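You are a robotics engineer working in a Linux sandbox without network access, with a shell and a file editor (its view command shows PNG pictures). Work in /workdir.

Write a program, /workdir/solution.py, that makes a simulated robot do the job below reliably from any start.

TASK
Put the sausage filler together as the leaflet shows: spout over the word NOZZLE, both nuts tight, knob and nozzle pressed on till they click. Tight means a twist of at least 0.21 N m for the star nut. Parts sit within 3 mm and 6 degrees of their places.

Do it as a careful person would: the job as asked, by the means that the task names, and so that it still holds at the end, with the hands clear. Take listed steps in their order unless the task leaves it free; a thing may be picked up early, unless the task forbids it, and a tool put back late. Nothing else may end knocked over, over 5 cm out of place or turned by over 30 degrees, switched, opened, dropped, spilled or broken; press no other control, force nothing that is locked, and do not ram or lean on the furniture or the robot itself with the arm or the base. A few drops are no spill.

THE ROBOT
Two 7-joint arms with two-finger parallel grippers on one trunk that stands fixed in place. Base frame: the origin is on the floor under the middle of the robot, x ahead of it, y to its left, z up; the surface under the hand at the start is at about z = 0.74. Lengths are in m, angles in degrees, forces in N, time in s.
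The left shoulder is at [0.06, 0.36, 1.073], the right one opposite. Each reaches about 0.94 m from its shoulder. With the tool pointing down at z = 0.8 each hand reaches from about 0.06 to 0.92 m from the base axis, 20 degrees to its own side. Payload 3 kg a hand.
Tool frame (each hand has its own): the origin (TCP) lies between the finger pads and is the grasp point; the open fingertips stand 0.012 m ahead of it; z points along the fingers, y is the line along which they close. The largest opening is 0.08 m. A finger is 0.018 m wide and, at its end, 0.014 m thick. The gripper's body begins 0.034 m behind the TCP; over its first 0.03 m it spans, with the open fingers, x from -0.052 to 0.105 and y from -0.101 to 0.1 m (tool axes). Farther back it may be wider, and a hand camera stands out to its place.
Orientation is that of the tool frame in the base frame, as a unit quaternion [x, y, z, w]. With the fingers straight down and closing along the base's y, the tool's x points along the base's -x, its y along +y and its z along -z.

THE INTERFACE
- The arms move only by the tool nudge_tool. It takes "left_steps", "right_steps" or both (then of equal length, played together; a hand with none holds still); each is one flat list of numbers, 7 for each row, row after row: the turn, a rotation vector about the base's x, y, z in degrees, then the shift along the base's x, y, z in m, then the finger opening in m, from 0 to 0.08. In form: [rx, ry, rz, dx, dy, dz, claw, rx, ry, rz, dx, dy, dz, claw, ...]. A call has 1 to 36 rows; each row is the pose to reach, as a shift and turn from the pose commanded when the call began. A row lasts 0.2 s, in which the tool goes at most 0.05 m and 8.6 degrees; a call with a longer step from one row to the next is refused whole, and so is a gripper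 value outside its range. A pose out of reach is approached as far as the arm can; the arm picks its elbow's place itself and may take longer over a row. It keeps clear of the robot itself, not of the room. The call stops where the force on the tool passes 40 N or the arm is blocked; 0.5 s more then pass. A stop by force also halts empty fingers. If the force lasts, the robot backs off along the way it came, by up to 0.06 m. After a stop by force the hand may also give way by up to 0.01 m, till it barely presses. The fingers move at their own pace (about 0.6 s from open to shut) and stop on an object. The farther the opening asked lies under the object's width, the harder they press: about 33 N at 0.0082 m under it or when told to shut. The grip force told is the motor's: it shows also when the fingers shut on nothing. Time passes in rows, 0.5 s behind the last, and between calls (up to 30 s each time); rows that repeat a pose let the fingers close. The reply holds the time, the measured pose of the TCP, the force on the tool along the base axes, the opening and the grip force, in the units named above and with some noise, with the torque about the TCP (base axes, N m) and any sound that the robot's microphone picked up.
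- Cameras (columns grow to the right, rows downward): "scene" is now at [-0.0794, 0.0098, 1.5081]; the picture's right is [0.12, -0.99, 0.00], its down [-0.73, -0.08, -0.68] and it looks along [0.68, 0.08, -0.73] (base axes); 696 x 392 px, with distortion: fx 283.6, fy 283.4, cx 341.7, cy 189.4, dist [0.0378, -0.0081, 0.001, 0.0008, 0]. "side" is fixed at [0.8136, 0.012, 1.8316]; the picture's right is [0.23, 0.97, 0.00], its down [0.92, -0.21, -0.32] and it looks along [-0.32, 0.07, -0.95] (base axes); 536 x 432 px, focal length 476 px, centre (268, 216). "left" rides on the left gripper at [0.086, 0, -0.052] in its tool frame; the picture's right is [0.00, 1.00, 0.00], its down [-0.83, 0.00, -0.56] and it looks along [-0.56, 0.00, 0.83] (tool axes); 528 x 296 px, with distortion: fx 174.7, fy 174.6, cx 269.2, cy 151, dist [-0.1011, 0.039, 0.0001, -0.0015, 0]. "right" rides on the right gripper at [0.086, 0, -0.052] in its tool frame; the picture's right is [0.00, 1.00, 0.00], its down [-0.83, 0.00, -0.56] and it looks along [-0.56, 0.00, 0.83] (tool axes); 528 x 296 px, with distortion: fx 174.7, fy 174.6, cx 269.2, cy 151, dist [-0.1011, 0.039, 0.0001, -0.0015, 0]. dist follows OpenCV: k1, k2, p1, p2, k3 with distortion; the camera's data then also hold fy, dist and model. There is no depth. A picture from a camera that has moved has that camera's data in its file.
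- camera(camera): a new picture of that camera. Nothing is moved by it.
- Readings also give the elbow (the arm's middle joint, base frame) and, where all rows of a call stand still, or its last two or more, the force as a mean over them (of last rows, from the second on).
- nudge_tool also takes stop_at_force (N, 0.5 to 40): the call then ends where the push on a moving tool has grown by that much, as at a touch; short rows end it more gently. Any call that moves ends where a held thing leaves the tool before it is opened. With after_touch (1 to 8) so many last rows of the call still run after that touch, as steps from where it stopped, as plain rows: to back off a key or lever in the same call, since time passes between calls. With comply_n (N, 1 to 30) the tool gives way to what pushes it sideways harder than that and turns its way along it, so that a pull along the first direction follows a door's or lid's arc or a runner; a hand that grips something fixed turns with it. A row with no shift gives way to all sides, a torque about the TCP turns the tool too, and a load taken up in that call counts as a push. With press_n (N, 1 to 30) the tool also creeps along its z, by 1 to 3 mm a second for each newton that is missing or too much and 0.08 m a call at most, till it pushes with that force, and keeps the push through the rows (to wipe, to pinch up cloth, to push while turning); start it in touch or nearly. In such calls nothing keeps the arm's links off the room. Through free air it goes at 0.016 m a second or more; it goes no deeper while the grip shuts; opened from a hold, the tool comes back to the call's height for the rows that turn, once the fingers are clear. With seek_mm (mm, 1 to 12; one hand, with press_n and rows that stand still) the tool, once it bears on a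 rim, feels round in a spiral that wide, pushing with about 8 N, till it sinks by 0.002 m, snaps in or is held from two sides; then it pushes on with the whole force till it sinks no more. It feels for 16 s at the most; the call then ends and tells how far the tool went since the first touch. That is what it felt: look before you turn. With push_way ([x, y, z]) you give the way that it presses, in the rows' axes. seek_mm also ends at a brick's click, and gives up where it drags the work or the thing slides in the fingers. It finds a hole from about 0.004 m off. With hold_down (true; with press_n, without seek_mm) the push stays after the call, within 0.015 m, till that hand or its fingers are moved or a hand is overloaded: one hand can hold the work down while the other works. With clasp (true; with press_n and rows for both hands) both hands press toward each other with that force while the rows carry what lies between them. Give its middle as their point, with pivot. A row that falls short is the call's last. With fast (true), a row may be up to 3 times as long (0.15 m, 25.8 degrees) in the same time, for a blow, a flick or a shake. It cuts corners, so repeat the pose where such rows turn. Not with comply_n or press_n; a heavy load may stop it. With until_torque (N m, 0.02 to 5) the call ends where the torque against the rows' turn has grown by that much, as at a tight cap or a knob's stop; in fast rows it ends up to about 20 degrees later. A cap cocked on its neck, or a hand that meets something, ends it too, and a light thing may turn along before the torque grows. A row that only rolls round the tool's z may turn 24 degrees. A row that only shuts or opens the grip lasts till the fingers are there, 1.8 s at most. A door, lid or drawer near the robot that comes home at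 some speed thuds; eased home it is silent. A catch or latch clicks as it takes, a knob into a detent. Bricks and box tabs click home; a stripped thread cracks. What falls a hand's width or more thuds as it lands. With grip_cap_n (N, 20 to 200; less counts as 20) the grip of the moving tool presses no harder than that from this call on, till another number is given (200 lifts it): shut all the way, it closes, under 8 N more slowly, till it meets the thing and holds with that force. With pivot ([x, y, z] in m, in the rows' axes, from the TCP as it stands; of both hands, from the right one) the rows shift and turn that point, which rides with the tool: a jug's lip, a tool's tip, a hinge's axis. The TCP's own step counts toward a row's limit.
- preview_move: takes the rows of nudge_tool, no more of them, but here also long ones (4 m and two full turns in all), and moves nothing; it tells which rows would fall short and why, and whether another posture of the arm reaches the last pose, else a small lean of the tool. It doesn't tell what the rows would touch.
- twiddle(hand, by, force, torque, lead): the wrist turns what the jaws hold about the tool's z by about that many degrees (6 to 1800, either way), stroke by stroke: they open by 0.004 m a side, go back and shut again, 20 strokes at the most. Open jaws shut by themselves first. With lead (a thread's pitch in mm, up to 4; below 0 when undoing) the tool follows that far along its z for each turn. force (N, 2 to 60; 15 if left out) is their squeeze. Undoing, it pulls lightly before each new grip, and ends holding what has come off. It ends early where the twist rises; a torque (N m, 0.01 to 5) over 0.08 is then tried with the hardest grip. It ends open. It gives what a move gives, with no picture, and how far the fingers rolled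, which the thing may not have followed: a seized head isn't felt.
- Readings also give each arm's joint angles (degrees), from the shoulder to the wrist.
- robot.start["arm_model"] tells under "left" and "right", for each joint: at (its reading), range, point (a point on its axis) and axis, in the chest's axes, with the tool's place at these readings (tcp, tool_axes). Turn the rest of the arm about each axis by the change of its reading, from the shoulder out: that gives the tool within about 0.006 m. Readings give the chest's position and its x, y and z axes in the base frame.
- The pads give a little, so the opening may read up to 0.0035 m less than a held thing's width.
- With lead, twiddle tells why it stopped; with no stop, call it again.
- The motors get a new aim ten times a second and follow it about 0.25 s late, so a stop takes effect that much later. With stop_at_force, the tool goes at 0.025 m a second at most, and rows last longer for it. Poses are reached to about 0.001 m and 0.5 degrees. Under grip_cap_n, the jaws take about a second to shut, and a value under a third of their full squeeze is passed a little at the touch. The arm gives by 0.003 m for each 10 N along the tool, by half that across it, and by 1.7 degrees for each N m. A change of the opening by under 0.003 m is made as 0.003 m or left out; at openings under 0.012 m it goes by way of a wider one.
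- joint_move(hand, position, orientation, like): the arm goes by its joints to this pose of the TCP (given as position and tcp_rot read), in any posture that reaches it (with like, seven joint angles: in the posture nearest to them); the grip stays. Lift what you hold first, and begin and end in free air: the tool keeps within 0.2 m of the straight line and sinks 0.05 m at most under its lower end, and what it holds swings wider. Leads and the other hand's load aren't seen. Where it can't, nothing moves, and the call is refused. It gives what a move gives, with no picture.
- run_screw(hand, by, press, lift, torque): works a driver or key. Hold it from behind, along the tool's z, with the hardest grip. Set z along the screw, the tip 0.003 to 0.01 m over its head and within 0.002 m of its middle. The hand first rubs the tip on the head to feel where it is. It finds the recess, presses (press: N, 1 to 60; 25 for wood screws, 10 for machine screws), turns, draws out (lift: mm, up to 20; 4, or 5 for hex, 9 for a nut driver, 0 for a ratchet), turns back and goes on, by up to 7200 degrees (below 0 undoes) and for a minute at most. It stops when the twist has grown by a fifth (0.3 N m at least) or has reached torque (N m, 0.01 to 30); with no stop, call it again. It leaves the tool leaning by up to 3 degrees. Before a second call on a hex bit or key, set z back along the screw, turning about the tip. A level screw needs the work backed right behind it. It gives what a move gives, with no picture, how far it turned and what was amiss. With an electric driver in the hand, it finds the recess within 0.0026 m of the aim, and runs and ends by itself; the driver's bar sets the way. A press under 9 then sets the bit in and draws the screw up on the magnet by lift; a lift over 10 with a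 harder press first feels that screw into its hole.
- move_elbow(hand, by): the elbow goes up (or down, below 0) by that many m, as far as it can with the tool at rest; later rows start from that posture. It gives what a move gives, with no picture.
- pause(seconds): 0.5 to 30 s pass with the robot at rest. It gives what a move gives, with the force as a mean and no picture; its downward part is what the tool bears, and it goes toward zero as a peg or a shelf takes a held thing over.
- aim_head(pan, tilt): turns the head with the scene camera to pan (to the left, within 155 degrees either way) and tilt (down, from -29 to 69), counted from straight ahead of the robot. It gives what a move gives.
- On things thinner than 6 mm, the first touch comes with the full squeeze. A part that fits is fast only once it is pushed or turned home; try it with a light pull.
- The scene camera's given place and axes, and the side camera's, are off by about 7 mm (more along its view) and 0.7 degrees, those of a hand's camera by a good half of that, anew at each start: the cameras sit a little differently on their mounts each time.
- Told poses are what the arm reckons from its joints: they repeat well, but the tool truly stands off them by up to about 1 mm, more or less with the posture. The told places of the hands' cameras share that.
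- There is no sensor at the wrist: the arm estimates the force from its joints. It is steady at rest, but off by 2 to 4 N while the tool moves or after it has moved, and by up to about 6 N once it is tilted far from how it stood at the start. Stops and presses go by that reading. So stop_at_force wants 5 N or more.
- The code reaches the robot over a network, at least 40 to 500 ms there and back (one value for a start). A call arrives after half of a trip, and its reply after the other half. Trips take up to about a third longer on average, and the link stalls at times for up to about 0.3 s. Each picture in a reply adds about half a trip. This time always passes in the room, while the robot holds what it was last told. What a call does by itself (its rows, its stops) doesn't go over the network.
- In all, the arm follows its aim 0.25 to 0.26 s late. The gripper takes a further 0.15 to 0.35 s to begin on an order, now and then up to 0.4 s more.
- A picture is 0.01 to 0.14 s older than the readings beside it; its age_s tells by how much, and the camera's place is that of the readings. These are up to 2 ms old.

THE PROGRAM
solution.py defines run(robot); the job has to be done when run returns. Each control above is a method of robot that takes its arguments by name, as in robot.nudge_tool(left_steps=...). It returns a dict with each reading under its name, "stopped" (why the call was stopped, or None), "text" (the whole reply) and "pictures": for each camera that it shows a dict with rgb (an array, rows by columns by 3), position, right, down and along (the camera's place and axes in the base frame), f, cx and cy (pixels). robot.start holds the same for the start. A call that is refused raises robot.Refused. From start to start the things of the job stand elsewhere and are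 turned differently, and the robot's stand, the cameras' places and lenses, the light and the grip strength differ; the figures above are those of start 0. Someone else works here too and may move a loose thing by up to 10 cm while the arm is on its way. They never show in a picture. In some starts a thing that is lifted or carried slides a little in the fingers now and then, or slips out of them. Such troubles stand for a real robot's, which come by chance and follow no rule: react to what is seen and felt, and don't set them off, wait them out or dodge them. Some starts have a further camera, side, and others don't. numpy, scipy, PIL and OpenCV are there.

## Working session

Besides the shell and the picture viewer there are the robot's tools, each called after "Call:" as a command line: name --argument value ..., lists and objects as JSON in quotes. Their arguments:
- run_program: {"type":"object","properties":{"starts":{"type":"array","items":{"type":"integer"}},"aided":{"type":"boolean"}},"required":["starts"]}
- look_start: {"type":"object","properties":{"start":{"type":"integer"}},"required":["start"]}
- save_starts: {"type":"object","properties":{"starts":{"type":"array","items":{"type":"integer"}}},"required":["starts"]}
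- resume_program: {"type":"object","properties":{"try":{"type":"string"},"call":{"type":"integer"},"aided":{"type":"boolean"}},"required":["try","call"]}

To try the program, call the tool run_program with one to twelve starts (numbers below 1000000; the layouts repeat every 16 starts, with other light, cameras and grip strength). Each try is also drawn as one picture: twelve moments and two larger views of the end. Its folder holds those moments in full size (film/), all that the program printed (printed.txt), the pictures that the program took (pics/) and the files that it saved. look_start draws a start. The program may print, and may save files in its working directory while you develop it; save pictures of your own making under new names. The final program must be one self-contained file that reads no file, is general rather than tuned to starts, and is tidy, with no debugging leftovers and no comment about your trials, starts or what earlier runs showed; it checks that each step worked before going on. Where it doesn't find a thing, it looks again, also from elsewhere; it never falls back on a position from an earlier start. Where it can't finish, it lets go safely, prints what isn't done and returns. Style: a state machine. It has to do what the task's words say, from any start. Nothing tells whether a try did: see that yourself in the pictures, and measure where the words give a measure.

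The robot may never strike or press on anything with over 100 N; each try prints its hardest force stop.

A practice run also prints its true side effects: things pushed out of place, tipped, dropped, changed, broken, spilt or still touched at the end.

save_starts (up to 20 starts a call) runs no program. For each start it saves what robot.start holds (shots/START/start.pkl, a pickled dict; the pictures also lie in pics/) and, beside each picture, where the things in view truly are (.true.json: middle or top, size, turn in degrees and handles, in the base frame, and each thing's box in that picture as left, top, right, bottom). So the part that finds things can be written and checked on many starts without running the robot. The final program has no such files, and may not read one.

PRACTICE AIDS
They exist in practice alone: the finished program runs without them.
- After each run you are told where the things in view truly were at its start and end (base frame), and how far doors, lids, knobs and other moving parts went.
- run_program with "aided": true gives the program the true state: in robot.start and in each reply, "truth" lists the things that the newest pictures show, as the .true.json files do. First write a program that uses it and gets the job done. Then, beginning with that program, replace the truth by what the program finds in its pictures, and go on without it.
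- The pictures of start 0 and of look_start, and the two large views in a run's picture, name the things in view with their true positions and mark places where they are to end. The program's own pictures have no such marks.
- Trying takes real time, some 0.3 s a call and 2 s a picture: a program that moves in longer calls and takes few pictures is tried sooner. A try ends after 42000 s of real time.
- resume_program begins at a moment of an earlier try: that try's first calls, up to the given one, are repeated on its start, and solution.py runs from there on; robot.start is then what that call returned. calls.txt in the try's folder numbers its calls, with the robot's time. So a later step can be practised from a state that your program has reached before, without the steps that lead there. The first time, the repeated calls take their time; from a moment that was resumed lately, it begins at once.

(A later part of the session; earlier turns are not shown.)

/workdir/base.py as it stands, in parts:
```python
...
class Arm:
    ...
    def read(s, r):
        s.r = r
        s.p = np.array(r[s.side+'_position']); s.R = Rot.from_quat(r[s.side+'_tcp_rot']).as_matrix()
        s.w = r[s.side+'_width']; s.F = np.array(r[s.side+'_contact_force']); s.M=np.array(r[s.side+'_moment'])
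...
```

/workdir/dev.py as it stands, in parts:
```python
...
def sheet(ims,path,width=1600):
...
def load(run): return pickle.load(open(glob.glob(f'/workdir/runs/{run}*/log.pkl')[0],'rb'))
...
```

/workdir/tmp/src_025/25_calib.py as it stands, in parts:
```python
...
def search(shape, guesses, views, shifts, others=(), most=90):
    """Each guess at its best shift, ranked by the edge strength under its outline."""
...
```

Call:
run_program --starts '[2,3,4,6,7,8,10,11,12,13,14,15]' --aided true

```text
start 2: the program ran to its end; ended at 724 s after 383 calls; force stops 0; side effects: none; picture: runs/025_start2/film.png
truly, at the start (base frame, m): outlet head middle [0.499, 0.15, 0.775], turned -90.0 degrees; sealing ring middle [0.345, 0.15, 0.762], turned -90.0 degrees; filler barrel middle [0.438, 0.346, 0.804], turned 50.0 degrees; plunger middle [0.349, 0.297, 0.835], turned -80.0 degrees; cross bar middle [0.52, -0.35, 0.772], turned -90.0 degrees; guide bush middle [0.611, -0.383, 0.754], turned -89.0 degrees; star nut middle [0.349, -0.212, 0.763], turned 14.0 degrees; star nut middle [0.412, -0.386, 0.763], turned -6.0 degrees; plunger knob middle [0.533, -0.235, 0.767], turned 145.0 degrees; filling nozzle middle [0.438, -0.251, 0.763], turned -70.0 degrees; leaflet middle [0.737, -0.107, 0.873], turned -95.0 degrees; filler stand middle [0.495, -0.07, 0.846], turned -90.0 degrees; grey chopping board middle [0.435, -0.07, 0.753], turned -90.0 degrees
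truly, at the end (base frame, m): outlet head middle [0.484, -0.071, 0.791], turned -90.0 degrees; sealing ring middle [0.494, -0.07, 0.804], turned -120.0 degrees; filler barrel middle [0.496, -0.071, 0.86], turned 35.0 degrees; plunger middle [0.495, -0.071, 0.89], turned -97.0 degrees; cross bar middle [0.495, -0.07, 0.918], turned -89.0 degrees; guide bush middle [0.339, -0.037, 0.766], turned 90.0 degrees; star nut middle [0.349, -0.212, 0.763], turned 14.0 degrees; star nut middle [0.412, -0.386, 0.763], turned -6.0 degrees; plunger knob middle [0.533, -0.235, 0.767], turned 145.0 degrees; filling nozzle middle [0.436, -0.252, 0.763], turned -139.0 degrees; pepper pot middle [0.405, -0.755, 0.773], turned -90.0 degrees; red checked napkin middle [0.597, -0.874, 0.76], its own corners [[0.651, -0.805, 0.741], [0.699, -0.89, 0.741], [0.479, -0.965, 0.746], [0.461, -0.889, 0.741]], 27% lying open
aim: the stand isn't where it was
set_down: the left hand can't reach that far
plan: the left hand can't reach that far
plan: the left hand can't reach that far
plan: the left hand can't reach that far
plan: the left hand can't reach that far
plan: the left hand can't reach that far
plan: the left hand can't reach that far
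plan: the left hand can't reach that far
plan: the left hand can't reach that far
plan: the left hand can't reach that far
plan: the left hand can't reach that far
plan: the left hand can't reach that far
plan: the left hand can't reach that far
Not done: guide bush, right star nut, left star nut, knob, nozzle.
give_up: the left hand can't reach that far
give_up: the left hand can't reach that far
give_up: the left hand can't reach that far
give_up: the left hand can't reach that far

start 3: the program ran to its end; ended at 1529 s after 672 calls; force stops 0; side effects: none; picture: runs/025_start3/film.png
truly, at the start (base frame, m): outlet head middle [0.699, 0.2, 0.775], turned -90.0 degrees; sealing ring middle [0.545, 0.2, 0.762], turned -90.0 degrees; filler barrel middle [0.766, 0.36, 0.804], turned 166.0 degrees; plunger middle [0.589, 0.372, 0.835], turned 59.0 degrees; cross bar middle [0.72, -0.3, 0.772], turned -90.0 degrees; guide bush middle [0.477, -0.214, 0.762], turned 148.0 degrees; star nut middle [0.514, -0.093, 0.763], turned -75.0 degrees; star nut middle [0.516, -0.424, 0.763], turned -61.0 degrees; plunger knob middle [0.58, -0.344, 0.767], turned 126.0 degrees; filling nozzle middle [0.56, -0.033, 0.763], turned 15.0 degrees; grey chopping board middle [0.635, -0.02, 0.753], turned -90.0 degrees; filler stand middle [0.695, -0.02, 0.846], turned -90.0 degrees; leaflet middle [0.965, -0.066, 0.873], turned -95.0 degrees
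truly, at the end (base frame, m): outlet head middle [0.686, -0.019, 0.791], turned -92.0 degrees; sealing ring middle [0.697, -0.019, 0.804], turned -138.0 degrees; filler barrel middle [0.698, -0.02, 0.859], turned 136.0 degrees; plunger middle [0.698, -0.02, 0.89], turned 16.0 degrees; cross bar middle [0.697, -0.02, 0.918], turned -91.0 degrees; guide bush middle [0.698, -0.02, 0.924], turned 179.0 degrees; star nut middle [0.697, 0.036, 0.935], turned 129.0 degrees; star nut middle [0.696, -0.076, 0.934], turned -119.0 degrees; plunger knob middle [0.698, -0.02, 0.975], turned 160.0 degrees; filling nozzle middle [0.614, -0.018, 0.786], turned 86.0 degrees; pepper pot middle [0.605, -0.705, 0.773], turned -90.0 degrees; salt pot middle [0.605, -0.785, 0.773], turned -90.0 degrees; red checked napkin middle [0.797, -0.824, 0.76], its own corners [[0.851, -0.755, 0.741], [0.899, -0.84, 0.741], [0.679, -0.915, 0.746], [0.661, -0.839, 0.741]], 27% lying open
aim: the stand isn't where it was
aim: the right hand can't reach that far
set_down: the nozzle slipped out of the fingers
The sausage filler is put together.

start 4: the program ran to its end; ended at 457 s after 177 calls; force stops 0; side effects: none; picture: runs/025_start4/film.png
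truly, at the start (base frame, m): outlet head middle [0.649, 0.2, 0.775], turned -90.0 degrees; sealing ring middle [0.495, 0.2, 0.762], turned -90.0 degrees; filler barrel middle [0.711, 0.298, 0.804], turned -172.0 degrees; plunger middle [0.584, 0.353, 0.835], turned -132.0 degrees; cross bar middle [0.67, -0.3, 0.772], turned -90.0 degrees; guide bush middle [0.588, -0.296, 0.762], turned -54.0 degrees; star nut middle [0.721, -0.267, 0.763], turned -8.0 degrees; star nut middle [0.572, -0.42, 0.763], turned 150.0 degrees; plunger knob middle [0.487, -0.027, 0.767], turned 4.0 degrees; filling nozzle middle [0.779, -0.064, 0.751], turned 4.0 degrees; grey chopping board middle [0.585, -0.02, 0.753], turned -90.0 degrees; filler stand middle [0.645, -0.02, 0.846], turned -90.0 degrees
truly, at the end (base frame, m): outlet head middle [0.635, -0.02, 0.791], turned -89.0 degrees; sealing ring middle [0.64, -0.027, 0.817], turned -99.0 degrees; filler barrel middle [0.711, 0.298, 0.804], turned -172.0 degrees; plunger middle [0.584, 0.353, 0.835], turned -132.0 degrees; cross bar middle [0.67, -0.3, 0.772], turned -90.0 degrees; guide bush middle [0.588, -0.296, 0.762], turned -54.0 degrees; star nut middle [0.721, -0.267, 0.763], turned -8.0 degrees; star nut middle [0.572, -0.42, 0.763], turned 150.0 degrees; plunger knob middle [0.487, -0.027, 0.767], turned 4.0 degrees; filling nozzle middle [0.788, -0.122, 0.751], turned 20.0 degrees; pepper pot middle [0.555, -0.705, 0.773], turned -90.0 degrees; salt pot middle [0.555, -0.785, 0.773], turned -90.0 degrees; red checked napkin middle [0.747, -0.824, 0.76], its own corners [[0.801, -0.755, 0.741], [0.849, -0.84, 0.741], [0.629, -0.915, 0.746], [0.611, -0.839, 0.741]], 27% lying open
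aim: the ring slipped out of the fingers
Not done: sealing ring, barrel, plunger, cross bar, guide bush, right star nut, left star nut, knob, nozzle.

start 6: the program ran to its end; ended at 1452 s after 695 calls; force stops 0; side effects: none; picture: runs/025_start6/film.png
truly, at the start (base frame, m): outlet head middle [0.649, 0.35, 0.775], turned -90.0 degrees; sealing ring middle [0.495, 0.35, 0.762], turned -90.0 degrees; filler barrel middle [0.819, 0.455, 0.769], turned 91.0 degrees; plunger middle [0.476, 0.212, 0.835], turned -48.0 degrees; cross bar middle [0.67, -0.15, 0.772], turned -90.0 degrees; guide bush middle [0.504, -0.285, 0.762], turned 41.0 degrees; star nut middle [0.728, -0.135, 0.763], turned -46.0 degrees; star nut middle [0.592, -0.317, 0.755], turned 4.0 degrees; plunger knob middle [0.455, 0.04, 0.767], turned 148.0 degrees; filling nozzle middle [0.542, -0.07, 0.762], turned 7.0 degrees; filler stand middle [0.645, 0.13, 0.846], turned -90.0 degrees; grey chopping board middle [0.585, 0.13, 0.753], turned -90.0 degrees
truly, at the end (base frame, m): outlet head middle [0.635, 0.13, 0.791], turned -90.0 degrees; sealing ring middle [0.646, 0.13, 0.804], turned -162.0 degrees; filler barrel middle [0.646, 0.13, 0.859], turned -57.0 degrees; plunger middle [0.646, 0.13, 0.89], turned -49.0 degrees; cross bar middle [0.646, 0.129, 0.918], turned -90.0 degrees; guide bush middle [0.646, 0.13, 0.924], turned 91.0 degrees; star nut middle [0.645, 0.186, 0.935], turned 67.0 degrees; star nut middle [0.645, 0.074, 0.934], turned -153.0 degrees; plunger knob middle [0.647, 0.13, 0.975], turned 166.0 degrees; filling nozzle middle [0.563, 0.13, 0.785], turned -87.0 degrees; pepper pot middle [0.555, -0.555, 0.773], turned -90.0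 degrees; salt pot middle [0.555, -0.635, 0.773], turned -90.0 degrees; red checked napkin middle [0.747, -0.674, 0.76], its own corners [[0.801, -0.605, 0.741], [0.849, -0.69, 0.741], [0.628, -0.765, 0.746], [0.61, -0.689, 0.741]], 27% lying open
The sausage filler is put together.

start 7: the program ran to its end; ended at 1755 s after 660 calls; force stops 0; side effects: none; picture: runs/025_start7/film.png
truly, at the start (base frame, m): outlet head middle [0.649, 0.25, 0.775], turned -90.0 degrees; sealing ring middle [0.495, 0.25, 0.762], turned -90.0 degrees; filler barrel middle [0.74, 0.364, 0.804], turned 146.0 degrees; plunger middle [0.567, 0.374, 0.835], turned 28.0 degrees; cross bar middle [0.67, -0.25, 0.772], turned -90.0 degrees; guide bush middle [0.613, -0.335, 0.762], turned -177.0 degrees; star nut middle [0.734, -0.132, 0.763], turned 99.0 degrees; star nut middle [0.527, -0.061, 0.763], turned 113.0 degrees; plunger knob middle [0.411, -0.291, 0.758], turned 161.0 degrees; filling nozzle middle [0.554, -0.417, 0.758], turned -16.0 degrees; grey chopping board middle [0.585, 0.03, 0.753], turned -90.0 degrees; filler stand middle [0.645, 0.03, 0.846], turned -90.0 degrees; leaflet middle [0.911, -0.013, 0.873], turned -89.0 degrees
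truly, at the end (base frame, m): outlet head middle [0.635, 0.03, 0.791], turned -90.0 degrees; sealing ring middle [0.646, 0.03, 0.804], turned -141.0 degrees; filler barrel middle [0.646, 0.03, 0.859], turned 108.0 degrees; plunger middle [0.647, 0.03, 0.89], turned -3.0 degrees; cross bar middle [0.646, 0.03, 0.918], turned -90.0 degrees; guide bush middle [0.646, 0.03, 0.924], turned -150.0 degrees; star nut middle [0.646, -0.026, 0.935], turned 84.0 degrees; star nut middle [0.646, 0.086, 0.935], turned 82.0 degrees; plunger knob middle [0.647, 0.03, 0.975], turned -134.0 degrees; filling nozzle middle [0.564, 0.029, 0.785], turned 87.0 degrees; pepper pot middle [0.555, -0.655, 0.773], turned -90.0 degrees; salt pot middle [0.555, -0.735, 0.773], turned -90.0 degrees; red checked napkin middle [0.747, -0.774, 0.76], its own corners [[0.801, -0.705, 0.741], [0.849, -0.79, 0.741], [0.629, -0.865, 0.746], [0.611, -0.789, 0.741]], 27% lying open
aim: the stand isn't where it was
pick: the nozzle slipped out of the fingers
The sausage filler is put together.

start 8: the program ran to its end; ended at 1446 s after 646 calls; force stops 1, the hardest at 46 N; side effects: none; picture: runs/025_start8/film.png
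truly, at the start (base frame, m): outlet head middle [0.549, 0.25, 0.775], turned -90.0 degrees; sealing ring middle [0.395, 0.25, 0.762], turned -90.0 degrees; filler barrel middle [0.441, 0.136, 0.804], turned 12.0 degrees; plunger middle [0.33, 0.351, 0.835], turned 136.0 degrees; cross bar middle [0.57, -0.25, 0.772], turned -90.0 degrees; guide bush middle [0.314, 0.121, 0.751], turned -18.0 degrees; star nut middle [0.36, -0.275, 0.763], turned -35.0 degrees; star nut middle [0.502, -0.359, 0.763], turned -46.0 degrees; plunger knob middle [0.627, -0.14, 0.767], turned 164.0 degrees; filling nozzle middle [0.387, 0.03, 0.763], turned -26.0 degrees; leaflet middle [0.824, 0.043, 0.873], turned -80.0 degrees; filler stand middle [0.545, 0.03, 0.846], turned -90.0 degrees; grey chopping board middle [0.485, 0.03, 0.753], turned -90.0 degrees
truly, at the end (base frame, m): outlet head middle [0.535, 0.03, 0.791], turned -90.0 degrees; sealing ring middle [0.546, 0.031, 0.804], turned -138.0 degrees; filler barrel middle [0.546, 0.03, 0.859], turned 3.0 degrees; plunger middle [0.547, 0.03, 0.89], turned 88.0 degrees; cross bar middle [0.546, 0.03, 0.918], turned -90.0 degrees; guide bush middle [0.546, 0.03, 0.924], turned 5.0 degrees; star nut middle [0.545, 0.086, 0.935], turned 118.0 degrees; star nut middle [0.545, -0.026, 0.934], turned 63.0 degrees; plunger knob middle [0.546, 0.03, 0.975], turned 178.0 degrees; filling nozzle middle [0.463, 0.03, 0.786], turned -88.0 degrees; pepper pot middle [0.455, -0.655, 0.773], turned -90.0 degrees; red checked napkin middle [0.647, -0.774, 0.76], its own corners [[0.701, -0.705, 0.741], [0.749, -0.79, 0.741], [0.529, -0.865, 0.746], [0.511, -0.789, 0.741]], 27% lying open; salt pot middle [0.455, -0.735, 0.773], turned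 -90.0 degrees
aim: the stand isn't where it was
The sausage filler is put together.

start 10: the program ran to its end; ended at 1465 s after 595 calls; force stops 0; side effects: none; picture: runs/025_start10/film.png
truly, at the start (base frame, m): outlet head middle [0.499, 0.35, 0.775], turned -90.0 degrees; sealing ring middle [0.345, 0.35, 0.762], turned -90.0 degrees; filler barrel middle [0.484, 0.54, 0.804], turned -126.0 degrees; plunger middle [0.36, 0.252, 0.835], turned -35.0 degrees; cross bar middle [0.52, -0.15, 0.772], turned -90.0 degrees; guide bush middle [0.468, -0.015, 0.762], turned 122.0 degrees; star nut middle [0.358, -0.299, 0.763], turned 144.0 degrees; star nut middle [0.606, -0.21, 0.754], turned -36.0 degrees; plunger knob middle [0.367, -0.222, 0.767], turned -132.0 degrees; filling nozzle middle [0.439, -0.091, 0.762], turned -64.0 degrees; filler stand middle [0.495, 0.13, 0.846], turned -90.0 degrees; grey chopping board middle [0.435, 0.13, 0.753], turned -90.0 degrees; leaflet middle [0.764, 0.119, 0.873], turned -88.0 degrees
truly, at the end (base frame, m): outlet head middle [0.485, 0.13, 0.791], turned -91.0 degrees; sealing ring middle [0.497, 0.13, 0.804], turned -103.0 degrees; filler barrel middle [0.496, 0.13, 0.859], turned -171.0 degrees; plunger middle [0.495, 0.129, 0.89], turned -47.0 degrees; cross bar middle [0.495, 0.129, 0.918], turned -91.0 degrees; guide bush middle [0.496, 0.129, 0.924], turned 149.0 degrees; star nut middle [0.495, 0.074, 0.934], turned 0.0 degrees; star nut middle [0.496, 0.186, 0.936], turned 176.0 degrees; plunger knob middle [0.495, 0.129, 0.975], turned -98.0 degrees; filling nozzle middle [0.413, 0.131, 0.785], turned -91.0 degrees; red checked napkin middle [0.597, -0.674, 0.76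], its own corners [[0.651, -0.605, 0.741], [0.699, -0.69, 0.741], [0.478, -0.765, 0.746], [0.46, -0.689, 0.741]], 27% lying open; pepper pot middle [0.405, -0.555, 0.773], turned -90.0 degrees; salt pot middle [0.405, -0.635, 0.773], turned -90.0 degrees
The sausage filler is put together.

start 11: the program ran to its end; ended at 1451 s after 631 calls; force stops 0; side effects: none; picture: runs/025_start11/film.png
truly, at the start (base frame, m): outlet head middle [0.499, 0.25, 0.775], turned -90.0 degrees; sealing ring middle [0.345, 0.25, 0.762], turned -90.0 degrees; filler barrel middle [0.422, 0.386, 0.804], turned 117.0 degrees; plunger middle [0.317, 0.419, 0.835], turned -132.0 degrees; cross bar middle [0.52, -0.25, 0.772], turned -90.0 degrees; guide bush middle [0.262, -0.273, 0.751], turned 105.0 degrees; star nut middle [0.403, -0.314, 0.763], turned 167.0 degrees; star nut middle [0.321, -0.079, 0.763], turned -140.0 degrees; plunger knob middle [0.476, -0.373, 0.767], turned -55.0 degrees; filling nozzle middle [0.653, -0.057, 0.751], turned 176.0 degrees; leaflet middle [0.761, 0.076, 0.873], turned -87.0 degrees; filler stand middle [0.495, 0.03, 0.846], turned -90.0 degrees; grey chopping board middle [0.435, 0.03, 0.753], turned -90.0 degrees
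truly, at the end (base frame, m): outlet head middle [0.485, 0.031, 0.791], turned -91.0 degrees; sealing ring middle [0.496, 0.031, 0.804], turned -107.0 degrees; filler barrel middle [0.496, 0.031, 0.859], turned 105.0 degrees; plunger middle [0.496, 0.032, 0.89], turned 168.0 degrees; cross bar middle [0.495, 0.031, 0.918], turned -91.0 degrees; guide bush middle [0.496, 0.031, 0.924], turned 29.0 degrees; star nut middle [0.495, -0.026, 0.935], turned -154.0 degrees; star nut middle [0.496, 0.086, 0.934], turned 110.0 degrees; plunger knob middle [0.496, 0.032, 0.975], turned -12.0 degrees; filling nozzle middle [0.413, 0.032, 0.785], turned -90.0 degrees; red checked napkin middle [0.597, -0.774, 0.76], its own corners [[0.651, -0.705, 0.741], [0.699, -0.79, 0.741], [0.479, -0.865, 0.746], [0.461, -0.789, 0.741]], 27% lying open; pepper pot middle [0.405, -0.655, 0.773], turned -90.0 degrees; salt pot middle [0.405, -0.735, 0.773], turned -90.0 degrees
The sausage filler is put together.

start 12: the program ran to its end; ended at 1337 s after 556 calls; force stops 0; side effects: none; picture: runs/025_start12/film.png
truly, at the start (base frame, m): outlet head middle [0.549, 0.35, 0.775], turned -90.0 degrees; sealing ring middle [0.395, 0.35, 0.762], turned -90.0 degrees; filler barrel middle [0.389, 0.247, 0.804], turned 45.0 degrees; plunger middle [0.608, 0.522, 0.835], turned -66.0 degrees; cross bar middle [0.57, -0.15, 0.772], turned -90.0 degrees; guide bush middle [0.367, 0.002, 0.762], turned -125.0 degrees; star nut middle [0.643, -0.189, 0.763], turned 88.0 degrees; star nut middle [0.463, -0.084, 0.763], turned -81.0 degrees; plunger knob middle [0.499, -0.195, 0.767], turned 25.0 degrees; filling nozzle middle [0.625, -0.134, 0.763], turned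 -127.0 degrees; filler stand middle [0.545, 0.13, 0.846], turned -90.0 degrees; grey chopping board middle [0.485, 0.13, 0.753], turned -90.0 degrees; leaflet middle [0.793, 0.142, 0.873], turned -96.0 degrees
truly, at the end (base frame, m): outlet head middle [0.53, 0.135, 0.791], turned -88.0 degrees; sealing ring middle [0.541, 0.136, 0.804], turned -114.0 degrees; filler barrel middle [0.54, 0.136, 0.859], turned 42.0 degrees; plunger middle [0.54, 0.136, 0.89], turned -107.0 degrees; cross bar middle [0.54, 0.136, 0.918], turned -88.0 degrees; guide bush middle [0.54, 0.136, 0.924], turned -77.0 degrees; star nut middle [0.543, 0.08, 0.935], turned 165.0 degrees; star nut middle [0.538, 0.192, 0.935], turned -121.0 degrees; plunger knob middle [0.54, 0.136, 0.975], turned 58.0 degrees; filling nozzle middle [0.458, 0.132, 0.785], turned -85.0 degrees; red checked napkin middle [0.647, -0.674, 0.76], its own corners [[0.701, -0.605, 0.741], [0.749, -0.69, 0.741], [0.529, -0.765, 0.746], [0.511, -0.689, 0.741]], 27% lying open; pepper pot middle [0.455, -0.555, 0.773], turned -90.0 degrees; salt pot middle [0.455, -0.635, 0.773], turned -90.0 degrees
The sausage filler is put together.

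start 13: the program ran to its end; ended at 1577 s after 702 calls; force stops 0; side effects: none; picture: runs/025_start13/film.png
truly, at the start (base frame, m): outlet head middle [0.649, 0.25, 0.775], turned -90.0 degrees; sealing ring middle [0.495, 0.25, 0.762], turned -90.0 degrees; filler barrel middle [0.511, 0.54, 0.769], turned 2.0 degrees; plunger middle [0.742, 0.323, 0.835], turned -19.0 degrees; cross bar middle [0.67, -0.25, 0.772], turned -90.0 degrees; guide bush middle [0.444, -0.215, 0.762], turned -119.0 degrees; star nut middle [0.526, 0.057, 0.763], turned -26.0 degrees; star nut middle [0.722, -0.144, 0.763], turned -76.0 degrees; plunger knob middle [0.456, -0.105, 0.767], turned -23.0 degrees; filling nozzle middle [0.465, 0.09, 0.763], turned -152.0 degrees; filler stand middle [0.645, 0.03, 0.846], turned -90.0 degrees; grey chopping board middle [0.585, 0.03, 0.753], turned -90.0 degrees; leaflet middle [0.901, -0.03, 0.873], turned -97.0 degrees
truly, at the end (base frame, m): outlet head middle [0.635, 0.03, 0.791], turned -90.0 degrees; sealing ring middle [0.646, 0.031, 0.804], turned -139.0 degrees; filler barrel middle [0.646, 0.03, 0.859], turned 66.0 degrees; plunger middle [0.646, 0.031, 0.89], turned -48.0 degrees; cross bar middle [0.646, 0.031, 0.918], turned -90.0 degrees; guide bush middle [0.646, 0.031, 0.924], turned -103.0 degrees; star nut middle [0.646, 0.086, 0.935], turned -107.0 degrees; star nut middle [0.645, -0.026, 0.935], turned -50.0 degrees; plunger knob middle [0.647, 0.031, 0.975], turned -43.0 degrees; filling nozzle middle [0.563, 0.03, 0.786], turned -85.0 degrees; pepper pot middle [0.555, -0.655, 0.773], turned -90.0 degrees; salt pot middle [0.555, -0.735, 0.773], turned -90.0 degrees; red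 checked napkin middle [0.747, -0.774, 0.76], its own corners [[0.801, -0.705, 0.741], [0.849, -0.79, 0.741], [0.628, -0.865, 0.746], [0.61, -0.789, 0.741]], 27% lying open
set_down: the barrel slipped out of the fingers
pick: the barrel slipped out of the fingers
The sausage filler is put together.

start 14: the program ran to its end; ended at 1311 s after 588 calls; force stops 0; side effects: none; picture: runs/025_start14/film.png
truly, at the start (base frame, m): outlet head middle [0.599, 0.25, 0.775], turned -90.0 degrees; sealing ring middle [0.445, 0.25, 0.762], turned -90.0 degrees; filler barrel middle [0.762, 0.375, 0.769], turned 87.0 degrees; plunger middle [0.383, 0.383, 0.835], turned 160.0 degrees; cross bar middle [0.62, -0.25, 0.772], turned -90.0 degrees; guide bush middle [0.661, -0.137, 0.762], turned -47.0 degrees; star nut middle [0.379, 0.015, 0.763], turned -139.0 degrees; star nut middle [0.476, -0.047, 0.763], turned 155.0 degrees; plunger knob middle [0.458, 0.019, 0.767], turned 92.0 degrees; filling nozzle middle [0.451, 0.161, 0.762], turned -122.0 degrees; filler stand middle [0.595, 0.03, 0.846], turned -90.0 degrees; grey chopping board middle [0.535, 0.03, 0.753], turned -90.0 degrees
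truly, at the end (base frame, m): outlet head middle [0.585, 0.029, 0.791], turned -90.0 degrees; sealing ring middle [0.596, 0.03, 0.804], turned -152.0 degrees; filler barrel middle [0.596, 0.029, 0.859], turned 41.0 degrees; plunger middle [0.597, 0.029, 0.89], turned 121.0 degrees; cross bar middle [0.596, 0.029, 0.918], turned -90.0 degrees; guide bush middle [0.597, 0.029, 0.924], turned -60.0 degrees; star nut middle [0.596, 0.086, 0.936], turned -47.0 degrees; star nut middle [0.596, -0.026, 0.934], turned 34.0 degrees; plunger knob middle [0.597, 0.028, 0.975], turned 69.0 degrees; filling nozzle middle [0.514, 0.03, 0.785], turned 90.0 degrees; pepper pot middle [0.505, -0.655, 0.773], turned -90.0 degrees; salt pot middle [0.505, -0.735, 0.773], turned -90.0 degrees; red checked napkin middle [0.697, -0.774, 0.76], its own corners [[0.751, -0.705, 0.741], [0.799, -0.79, 0.741], [0.578, -0.865, 0.746], [0.56, -0.789, 0.741]], 27% lying open
aim: the nozzle slipped out of the fingers
The sausage filler is put together.

start 15: the program ran to its end; ended at 1027 s after 448 calls; force stops 0; side effects: none; picture: runs/025_start15/film.png
truly, at the start (base frame, m): outlet head middle [0.549, 0.25, 0.775], turned -90.0 degrees; sealing ring middle [0.395, 0.25, 0.762], turned -90.0 degrees; filler barrel middle [0.327, 0.365, 0.804], turned -162.0 degrees; plunger middle [0.607, 0.4, 0.835], turned -160.0 degrees; cross bar middle [0.57, -0.25, 0.772], turned -90.0 degrees; guide bush middle [0.444, 0.149, 0.762], turned 153.0 degrees; star nut middle [0.417, -0.223, 0.763], turned -29.0 degrees; star nut middle [0.314, -0.22, 0.752], turned 129.0 degrees; plunger knob middle [0.439, 0.014, 0.767], turned 79.0 degrees; filling nozzle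 middle [0.634, 0.056, 0.762], turned 62.0 degrees; filler stand middle [0.545, 0.03, 0.846], turned -90.0 degrees; leaflet middle [0.798, -0.02, 0.873], turned -86.0 degrees; grey chopping board middle [0.485, 0.03, 0.753], turned -90.0 degrees
truly, at the end (base frame, m): outlet head middle [0.532, 0.031, 0.791], turned -90.0 degrees; sealing ring middle [0.543, 0.032, 0.804], turned -147.0 degrees; filler barrel middle [0.544, 0.031, 0.859], turned 172.0 degrees; plunger middle [0.544, 0.031, 0.891], turned 155.0 degrees; cross bar middle [0.543, 0.031, 0.918], turned -89.0 degrees; guide bush middle [0.543, 0.031, 0.924], turned 139.0 degrees; star nut middle [0.544, -0.025, 0.935], turned 91.0 degrees; star nut middle [0.314, -0.22, 0.752], turned 130.0 degrees; plunger knob middle [0.439, 0.014, 0.767], turned 79.0 degrees; filling nozzle middle [0.384, -0.068, 0.763], turned -151.0 degrees; pepper pot middle [0.455, -0.655, 0.773], turned -90.0 degrees; red checked napkin middle [0.647, -0.774, 0.76], its own corners [[0.701, -0.705, 0.741], [0.749, -0.79, 0.741], [0.529, -0.865, 0.746], [0.511, -0.789, 0.741]], 27% lying open; salt pot middle [0.455, -0.735, 0.773], turned -90.0 degrees
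aim: the stand isn't where it was
Not done: left star nut, knob, nozzle.
```

```bash
cd /workdir; cat sm.py | head -30; python3 sm.py 025_start2 | cut -c1-260 | tail -32
```

```text
# sm.py RUN : one compact trace per start
import sys,glob,re
for d in sorted(glob.glob(f'/workdir/runs/{sys.argv[1]}*'),key=lambda d:int(d.split('start')[-1])):
    out=[]; 
    for l in open(d+'/log.txt'):
        m=re.match(r'== (\w+) step(\d+) ?(.*)',l)
        if m:
            s,k,r=m.groups()
            if s=='PICK': w=r.split(); out.append(f"\n  {k}:{w[0]}/{w[1][0]}"+('' if 'True' in w[2] else '/relay')+f" {w[4]}"+('' if w[5]=='lean0' else ' '+w[5]))
            elif s not in('PLAN','AIM','INSERT','CHECK','SURVEY'): out.append(s+(':'+r if s in('SEARCH','SHOVE') else ''))
            elif s=='AIM' and out[-1].startswith(('L','AIM','seek')): out.append('AIM')
        elif l.startswith('!!'): out.append('!!'+l[11:70].strip())
        elif l.startswith('  locate'): w=re.sub(r'[\[\]]',' ',l).split(); out.append(f"L({w[2]} z{w[6]}"+(' '+w[-2] if w[1]=='head' else '')+')')
        elif l.startswith('  nut gap') and '-n' in sys.argv: w=l.split(); out.append(f'{w[2]}/{w[4]}')
        elif 'heard' in l: out.append('<'+re.search(r'heard: ([^|\n]*)',l).group(1).strip()+'>')
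        elif 'seek_mm' in l: out.append('seek')
        elif 'out of reach, app' in l: out.append('oor'+l.split()[0])
        elif 'passed its limit' in l: out.append('FORCE'+l.split()[0])
        elif l.startswith('Traceback'): out.append('CRASH')
    s=' '.join(out)
    if '-v' not in sys.argv: s=s.replace('\n  ','| ')
    print(d.split('/')[-1],s)
025_start2 SEARCH:bush SEARCH:nozzle | 0:head/l room50 seek L(0.29 z-1.1 yaw1.4) PINCH | 1:ring/l room36 L(0.34 z-0.6) | 2:barrel/l room19 L(0.24 z-0.5) | 3:plunger/l room50 lean15 L(0.41 z0.4) | 4:bar/r room27 !!the stand isn't where it was RECOVER SET_DOWN S
```

```bash
cd /workdir && for k in 2 3 7 8 15; do grep -B9 "SETBACK the stand isn" runs/025_start$k/log.txt | grep -v "^#.*nud" | cut -c1-170; echo; done
```

```text
#223 camera right [67]
  load 0.64 [34.2  0.3 16.4] ax[ 0.005 -0.001 -1.   ] yaw-89.8 err[-1. -1. -1.] tilt0/0
== AIM step4 bar
#226 camera right [68]
  load 0.62 [34.5  0.2 16.3] ax[ 0.004 -0.    -1.   ] yaw-89.7 err[-1. -1. -1.] tilt0/0
  stand False [0.0, 0.12] [495.1 -70.7 752. ] ax[0. 0. 1.] yaw-0.1 err[ 0. -1.  2.] tilt0/0 tyaw0.0
!! SETBACK the stand isn't where it was

#214 camera right [63]
  load 0.66 [34.2 -0.  16.6] ax[ 0.016  0.    -1.   ] yaw-90.3 err[ 1. -1. -0.] tilt1/1
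== AIM step4 bar
#217 camera right [64]
  load 0.65 [33.  -0.1 16.8] ax[ 0.011 -0.001 -1.   ] yaw-90.2 err[ 1.  1. -1.] tilt0/0
  stand False [0.0, 0.09] [696.7 -18.2 751.8] ax[0. 0. 1.] yaw-0.1 err[2. 2. 1.] tilt0/0 tyaw0.0
!! SETBACK the stand isn't where it was

#235 camera right [75]
  load 0.65 [34.8  0.3 15.1] ax[-0.    -0.001 -1.   ] yaw-89.6 err[-1.  1. -0.] tilt0/0
== AIM step4 bar
#238 camera right [76]
  load 0.64 [35.   0.3 15.1] ax[ 0.002 -0.001 -1.   ] yaw-89.6 err[-1.  1. -1.] tilt0/0
  stand False [0.0, 0.09] [644.8  30.9 752.3] ax[0. 0. 1.] yaw0.3 err[-0.  1.  2.] tilt0/0 tyaw0.0
!! SETBACK the stand isn't where it was

#221 camera right [72]
  load 0.61 [34.7  0.4 15.3] ax[ 0.004 -0.002 -1.   ] yaw-89.6 err[-0. -1. -0.] tilt0/0
== AIM step4 bar
#224 camera right [73]
  load 0.57 [34.9  0.3 15.3] ax[ 0.003 -0.003 -1.   ] yaw-89.6 err[-0. -0.  0.] tilt0/0
  stand False [0.0, 0.05] [546.1  29.2 752.3] ax[0. 0. 1.] yaw-0.3 err[ 1. -1.  2.] tilt0/0 tyaw0.0
!! SETBACK the stand isn't where it was

#272 camera right [84]
  load 0.66 [33.9  0.2 16.5] ax[-0.003 -0.001 -1.   ] yaw-89.8 err[-1.  2. -1.] tilt0/0
== AIM step4 bar
#275 camera right [85]
  load 0.65 [33.9  0.2 16.5] ax[-0. -0. -1.] yaw-89.8 err[-1.  2. -0.] tilt0/0
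  stand False [0.0, 0.13] [541.9  30.7 752.4] ax[0. 0. 1.] yaw0.9 err[-1. -0.  2.] tilt0/0 tyaw1.0
!! SETBACK the stand isn't where it was
```

```bash
cd /workdir && sed -n '/== AIM step4/,/SETBACK/p' runs/025_start2/log.txt | cut -c1-140 | head -8; grep -A3 "== AIM step4" runs/025_start{6,10,11,12,13,14}/log.txt | grep nud | cut -c1-110; grep -A7 "== AIM step4" runs/025_start{6,10,11,12,13,14}/log.txt | grep "  stand" | cut -c1-110; python3 - <<'E'
exec(open('/workdir/dev.py').read())
L=load('025_start2'); L2=load('025_start10')
import re
i=int(re.search(r'== AIM step4.*?camera \w+ \[(\d+)\]',open('runs/025_start10/log.txt').read(),re.S).group(1))
sheet([cv2.resize(e['pic']['rgb'][::-1,::-1,::-1].copy(),None,fx=1.4,fy=1.4) for e in (L[68],L2[i])],'tmp/see.png')
E
```

```text
== AIM step4 bar
#224 t427 nud r  p[ 495.7  -35.2 1024.4] F[0.0, 1.2, -1.9] w0.036 
#225 t429 nud r  p[ 495.6  -35.4 1005.6] F[-0.1, 1.3, -2.6] w0.036 
#226 camera right [68]
  load 0.62 [34.5  0.2 16.3] ax[ 0.004 -0.    -1.   ] yaw-89.7 err[-1. -1. -1.] tilt0/0
  stand False [0.0, 0.12] [495.1 -70.7 752. ] ax[0. 0. 1.] yaw-0.1 err[ 0. -1.  2.] tilt0/0 tyaw0.0
!! SETBACK the stand isn't where it was
== AIM step4 bar
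runs/025_start6/log.txt-#299 t530 nud l  p[ 595.3   96.8 1004.5] F[0.0, -1.1, -4.4] w0.0359 
runs/025_start10/log.txt-#233 t436 nud r  p[ 543.6  165.1 1022.6] F[-0.4, -1.6, -3.9] w0.0358 
runs/025_start10/log.txt-#234 t437 nud r  p[ 544.5  165.3 1004.2] F[1.5, -3.2, -1.9] w0.0358 
runs/025_start11/log.txt-#239 t468 nud r  p[ 546.1   64.9 1011.5] F[-0.7, -0.1, -3.0] w0.0359 
runs/025_start11/log.txt-#240 t469 nud r  p[ 546.4   64.7 1006.4] F[-0.7, 1.5, -4.3] w0.0359 
runs/025_start12/log.txt-#211 t379 nud r  p[ 593.4  165.1 1008.9] F[0.5, -0.8, -2.9] w0.0361 
runs/025_start12/log.txt-#212 t380 nud r  p[ 593.3  164.5 1005.1] F[0.2, -0.5, -3.3] w0.0361 
runs/025_start13/log.txt-#324 t632 nud r  p[ 695.4   67.3 1019.7] F[0.3, -1.0, -1.6] w0.0359 
runs/025_start13/log.txt-#325 t633 nud r  p[ 695.    66.5 1002.4] F[-0.3, -0.1, -3.0] w0.0359 
runs/025_start14/log.txt-#256 t436 nud r  p[ 645.7   62.4 1011.2] F[1.0, -0.9, -3.4] w0.0357 
runs/025_start14/log.txt-#257 t437 nud r  p[ 646.4   63.6 1005.4] F[2.2, 0.8, -2.6] w0.0357 
runs/025_start6/log.txt-  stand True [0.38, 0.37] [645.5 131.3 752.8] ax[-0.  0.  1.] yaw-0.2 err[1. 1. 2.] ti
runs/025_start6/log.txt-  stand True [0.38, 0.37] [645.5 131.3 752.8] ax[-0.  0.  1.] yaw-0.2 err[0. 1. 2.] ti
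runs/025_start10/log.txt-  stand True [0.45, 0.46] [495.5 132.2 752.2] ax[-0.  0.  1.] yaw-0.2 err[0. 2. 2.] t
runs/025_start10/log.txt-  stand True [0.45, 0.38] [495.5 132.3 752.2] ax[-0.  0.  1.] yaw-0.2 err[0. 2. 2.] t
runs/025_start11/log.txt-  stand True [0.45, 0.36] [494.8  32.6 751.9] ax[-0.  0.  1.] yaw0.2 err[-0.  3.  1.]
runs/025_start11/log.txt-  stand True [0.45, 0.45] [494.8  32.7 751.9] ax[-0.  0.  1.] yaw0.3 err[-0.  3.  1.]
runs/025_start12/log.txt-  stand True [0.42, 0.42] [544.5 131.7 752.3] ax[-0.  0.  1.] yaw0.1 err[-1.  2.  2.]
runs/025_start12/log.txt-  stand True [0.41, 0.41] [544.6 131.6 752.3] ax[-0.  0.  1.] yaw0.1 err[-0.  2.  2.]
runs/025_start13/log.txt-  stand True [0.42, 0.4] [644.8  30.6 751.2] ax[0. 0. 1.] yaw-0.1 err[-0.  1.  1.] ti
runs/025_start13/log.txt-  stand True [0.42, 0.38] [644.8  30.7 751.2] ax[0. 0. 1.] yaw-0.1 err[-0.  1.  1.] t
runs/025_start14/log.txt-  stand True [0.5, 0.5] [594.6  31.3 752.2] ax[-0.  0.  1.] yaw-0.2 err[-0.  1.  2.] 
runs/025_start14/log.txt-  stand True [0.5, 0.4] [594.6  31.4 752.2] ax[-0.  0.  1.] yaw-0.2 err[-0.  1.  2.] 
```

View /workdir/tmp/see.png

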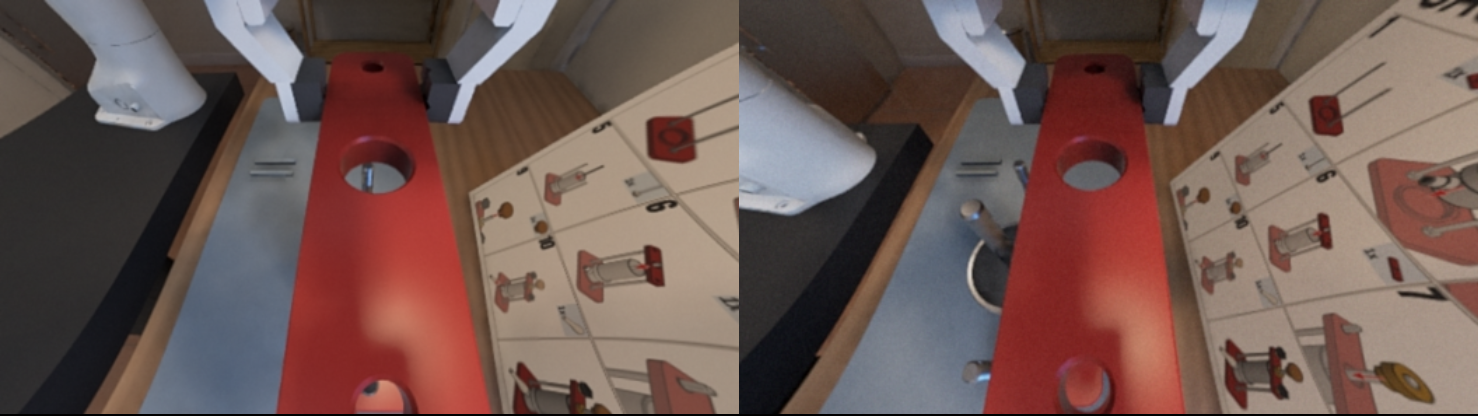

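```bash
cd /workdir && python3 sm.py 025_start2 -v | cut -c1-330 | tail -6; n=$(grep -n "== PICK step5" runs/025_start2/log.txt | tail -1 | cut -d: -f1); sed -n "$n,\$p" runs/025_start2/log.txt | cut -c1-250 | head -48 | tail -34; tail -42 runs/025_start2/joints.txt | grep -v wall | head -22
```

```text
  2:barrel/l room19 L(0.24 z-0.5) 
  3:plunger/l room50 lean15 L(0.41 z0.4) 
  4:bar/r room27 !!the stand isn't where it was RECOVER SET_DOWN SEARCH:stand SEARCH:bar 
  4:bar/r room36 L(0.23 z-0.4) 
  5:bush/r/relay room6 SET_DOWN SEARCH:bush 
  5:bush/l/relay room50 lean52 SET_DOWN oor#344 oor#345 !!the left hand can't reach that far RECOVER oor#346 SET_DOWN oor#353 !!the left hand can't reach that far RECOVER oor#354 oor#355 !!the left hand can't reach that far RECOVER oor#356 oor#357 !!the left hand can't reach that far RECOVER oor#358 oor#359 !!the left hand can't
#340 t662 nud l stop_at_force=7.0 p[330.  -28.7 768.2] F[-1.7, 0.8, -2.6] w0.0468 
#341 t664 nud l  p[329.9 -28.7 768.3] F[-1.9, 0.9, -2.5] w0.0267 
#342 t666 nud l stop_at_force=11 p[329.7 -28.8 807.7] F[-1.5, 0.8, -3.7] w0.0267 
#343 camera left [109]
  load 0.65 [ 9.6  0.2 15.9] ax[-0.652 -0.008 -0.758] yaw-0.1 err[ 1.  0. -0.] tilt90/90
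== SET_DOWN step5 bush
#344 t671 nud l  p[350.4  40.  828.9] F[0.8, 0.0, -2.1] w0.0267 left hand out of reach, approached as far as the arm can: row 15 (row 15: joint 3, 6 at its end (1 is at the shoulder); short by 0.007 m and 8.0 degrees)
#345 t672 nud l  p[349.5  41.  828.4] F[-0.2, -0.4, -2.4] w0.0267 left hand out of reach, approached as far as the arm can: row 1 (row 1: joint 3, 6 at its end (1 is at the shoulder); short by 0.004 m and 5.0 degrees)
!! SETBACK the left hand can't reach that far
== RECOVER step5 bush
#346 t674 nud l stop_at_force=15 p[348.4  41.8 849.1] F[-0.2, -0.2, -3.3] w0.0267 left hand out of reach, approached as far as the arm can: row 6 (row 6: joint 3, 6 at its end (1 is at the shoulder); short by 0.005 m and 1.0 degrees)
== SET_DOWN step5 bush
#347 t678 nud l  p[329.5 -29.1 822.7] F[-1.5, 0.9, -3.1] w0.0267 
#348 t679 nud l  p[328.8 -28.1 798.3] F[-1.2, 0.8, -2.3] w0.0267 
#349 t683 nud l stop_at_force=6 p[330.5 -29.3 768.2] F[-1.8, 0.3, -1.6] w0.0267 stopped in row 17 (left hand): TOUCH
#350 t684 nud l  p[330.5 -29.2 769. ] F[-2.1, 0.0, -2.4] w0.0267 
#351 t685 nud l  p[330.5 -29.2 769. ] F[-2.1, -0.1, -1.8] w0.0397 
#352 t688 nud l stop_at_force=12 p[330.2 -29.  813.8] F[-1.7, 0.8, -2.1] w0.0397 
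== PLAN step5 after call 352
#353 t693 nud l  p[509.3 348.2 977.5] F[-2.0, 0.5, -0.7] w0.0397 left hand out of reach, approached as far as the arm can: row 20 (row 20: joint 5, 6 at its end (1 is at the shoulder); short by 0.017 m and 5.0 degrees)
!! SETBACK the left hand can't reach that far
== RECOVER step5 bush
#354 t694 nud l stop_at_force=15 p[509.1 348.  982.7] F[-1.3, -0.3, -0.8] w0.0397 left hand out of reach, approached as far as the arm can: row 2 (row 2: joint 5, 6 at its end (1 is at the shoulder); short by 0.003 m and 1.0 degrees)
== PLAN step5 after call 354
#355 t695 nud l  p[512.7 358.4 985.1] F[-0.4, -0.9, -1.4] w0.0397 left hand out of reach, approached as far as the arm can: row 3 (row 3: joint 5, 6 at its end (1 is at the shoulder); short by 0.013 m and 4.0 degrees)
!! SETBACK the left hand can't reach that far
== RECOVER step5 bush
#356 t696 nud l stop_at_force=15 p[512.5 358.4 992.1] F[-1.5, -0.5, -0.8] w0.0397 left hand out of reach, approached as far as the arm can: row 2 (row 2: joint 5, 6 at its end (1 is at the shoulder); short by 0.003 m and 1.0 degrees)
== PLAN step5 after call 356
#357 t698 nud l  p[516.5 370.8 994.5] F[0.0, 0.2, -1.8] w0.0397 left hand out of reach, approached as far as the arm can: row 3 (row 3: joint 5, 6 at its end (1 is at the shoulder); short by 0.011 m and 4.0 degrees)
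!! SETBACK the left hand can't reach that far
== RECOVER step5 bush
#358 t698 nud l stop_at_force=15 p[516.3 370.4 995.6] F[0.2, 0.0, -1.8] w0.0397 left hand out of reach, approached as far as the arm can: row 1 (row 1: joint 5, 6 at its end (1 is at the shoulder); short by 0.004 m and 0.0 degrees)
== PLAN step5 after call 358
353 l [0.509 0.348 0.978] [-125  -10  121  124 -163  -33   97] [0.17 0.32 1.38]
354 l [0.509 0.348 0.983] [-123   -9  120  124 -165  -33   98] [0.17 0.32 1.38]
355 l [0.513 0.358 0.985] [-124  -10  119  123 -163  -33   98] [0.17 0.33 1.38]
356 l [0.512 0.358 0.992] [-121   -8  116  124 -165  -33  100] [0.17 0.33 1.38]
357 l [0.516 0.371 0.994] [-134   -7  127  123 -163  -33   98] [0.17 0.34 1.38]
358 l [0.516 0.37  0.996] [-134   -6  126  123 -163  -33   98] [0.17 0.34 1.38]
359 l [0.517 0.372 0.997] [-134   -6  126  123 -164  -32   99] [0.16 0.35 1.38]
360 l [0.517 0.372 0.998] [-133   -6  126  123 -164  -33   99] [0.16 0.35 1.38]
361 l [0.519 0.375 0.999] [-134   -6  126  123 -163  -33   99] [0.17 0.35 1.38]
362 l [0.519 0.376 1.   ] [-133   -6  125  123 -164  -33  100] [0.16 0.35 1.38]
363 l [0.519 0.378 1.002] [-133   -6  125  123 -164  -33  100] [0.16 0.35 1.38]
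364 l [0.519 0.378 1.003] [-133   -6  125  123 -164  -33  100] [0.16 0.35 1.38]
365 l [0.521 0.381 1.004] [-133   -6  124  122 -164  -33  101] [0.16 0.35 1.38]
366 l [0.521 0.381 1.004] [-133   -6  124  122 -164  -33  101] [0.16 0.35 1.38]
367 l [0.522 0.383 1.006] [-134   -6  124  122 -163  -33  100] [0.16 0.35 1.38]
368 l [0.522 0.383 1.007] [-133   -5  124  122 -164  -33  100] [0.16 0.35 1.38]
369 l [0.523 0.385 1.008] [-133   -6  124  122 -164  -33  102] [0.16 0.35 1.38]
370 l [0.523 0.385 1.009] [-132   -5  124  122 -164  -33  102] [0.16 0.35 1.38]
371 l [0.524 0.389 1.01 ] [-133   -5  123  122 -163  -33  101] [0.16 0.35 1.38]
372 l [0.524 0.388 1.011] [-133   -5  123  122 -164  -33  101] [0.16 0.35 1.38]
373 l [0.525 0.39  1.012] [-133   -5  123  122 -164  -33  102] [0.16 0.35 1.38]
374 l [0.525 0.39  1.014] [-133   -5  123  122 -164  -33  102] [0.16 0.35 1.38]
```

```bash
cd /workdir && awk '$1>=318 && $1<=353' runs/025_start2/joints.txt | grep -v wall | cut -c1-90; python3 - <<'E'
import pickle
S=pickle.load(open('/workdir/shots/2/start.pkl','rb'))
for k,v in S['arm_model']['left'].items(): print(k,v)
print([k for k in S if 'chest' in k], S['chest position'])
E
```

```text
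318 r [ 0.332 -0.029  0.794] [  29   17   18  148   -9   18 -125] [ 0.19 -0.26  1.35]
320 r [ 0.331 -0.03   0.773] [  31   21   16  148  -11   14 -123] [ 0.21 -0.24  1.34]
321 r [ 0.332 -0.03   0.774] [  31   21   16  148  -11   15 -123] [ 0.21 -0.24  1.34]
322 r [ 0.332 -0.03   0.774] [  31   21   16  148  -11   15 -123] [ 0.21 -0.24  1.34]
323 r [ 0.332 -0.03   0.818] [  26   13   22  149   -5   21 -128] [ 0.18 -0.27  1.36]
324 r [ 0.328 -0.044  0.882] [ 35   0  14 150  -1  34 -10] [ 0.11 -0.3   1.39]
326 r [ 0.344 -0.044  0.882] [ 34   1  15 151 -10  31 -63] [ 0.12 -0.3   1.39]
328 r [0.335 0.004 0.878] [ 43  17  16 126 -21  66 -17] [ 0.17 -0.23  1.35]
330 r [ 0.621 -0.58   1.069] [  4  11 -27 106   5  64 -26] [ 0.19 -0.39  1.37]
331 l [0.391 0.1   0.911] [-40 -40  80 161 -62 -11 -30] [-0.03  0.18  1.33]
332 l [ 0.33  -0.03   0.868] [-39 -40 104 147 -66  12 -41] [-0.06  0.16  1.3 ]
334 l [ 0.33  -0.03   0.828] [-44 -48 110 144 -66   7 -36] [-0.07  0.13  1.26]
336 l [ 0.33  -0.028  0.792] [-46 -55 114 142 -65   2 -31] [-0.08  0.11  1.23]
338 l [ 0.329 -0.029  0.794] [-49 -51 115 142 -65   4 -34] [-0.06  0.11  1.24]
339 l [ 0.33  -0.03   0.793] [-49 -52 115 142 -65   4 -34] [-0.06  0.11  1.24]
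340 l [ 0.33  -0.029  0.768] [-50 -57 118 140 -64   2 -31] [-0.07  0.09  1.22]
341 l [ 0.33  -0.029  0.768] [-50 -57 118 140 -64   2 -31] [-0.07  0.09  1.22]
342 l [ 0.33  -0.029  0.808] [-48 -48 114 143 -64   6 -36] [-0.06  0.12  1.26]
344 l [0.35  0.04  0.829] [-136  -27  164  132 -115  -33   22] [0.23 0.23 1.32]
345 l [0.35  0.041 0.828] [-136  -27  164  132 -115  -33   22] [0.23 0.23 1.32]
346 l [0.348 0.042 0.849] [-136  -24  164  132 -119  -33   27] [0.22 0.24 1.33]
347 l [ 0.33  -0.029  0.823] [ -44  -74  105  124 -127  -24   39] [-0.11  0.09  1.14]
348 l [ 0.329 -0.028  0.798] [ -45  -76  108  123 -125  -23   39] [-0.1   0.08  1.13]
349 l [ 0.33  -0.029  0.768] [ -46  -79  110  121 -122  -22   40] [-0.1   0.08  1.1 ]
350 l [ 0.33  -0.029  0.769] [ -46  -79  110  121 -122  -22   40] [-0.1   0.08  1.1 ]
351 l [ 0.33  -0.029  0.769] [ -46  -79  110  121 -122  -22   40] [-0.1   0.08  1.1 ]
352 l [ 0.33  -0.029  0.814] [ -44  -76  105  124 -124  -25   38] [-0.11  0.09  1.13]
353 l [0.509 0.348 0.978] [-125  -10  121  124 -163  -33   97] [0.17 0.32 1.38]
at [16.84, 17.62, 4.63, 104.56, -1.66, 57.91, 22.17]
range [[-164.0, 164.0], [-99.0, 99.0], [-164.0, 164.0], [6.0, 174.0], [-164.0, 164.0], [-33.0, 179.0], [-209.0, 119.0]]
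point [[0.06, 0.36, 0.0], [0.06, 0.36, 0.0], [0.1516, 0.3323, 0.3012], [0.2246, 0.3032, 0.2763], [0.5674, 0.1663, 0.142], [0.5674, 0.1663, 0.142], [0.6489, 0.1332, 0.0349]]
axis [[0.0, 0.0, -1.0], [0.2898, 0.9571, 0.0], [-0.2897, 0.0877, -0.9531], [0.3624, 0.9317, -0.0244], [-0.7846, 0.3191, 0.5316], [0.3768, 0.9263, 0.0], [0.0005, -0.0002, 1.0]]
slides [False, False, False, False, False, False, False]
tcp [0.6488, 0.1332, -0.0651]
tool_axes [[-1.0, -0.0006, 0.0005], [-0.0006, 1.0, 0.0002], [-0.0005, 0.0002, -1.0]]
['chest position', 'chest axes'] [0.0002, 0.0, 1.0729]
```

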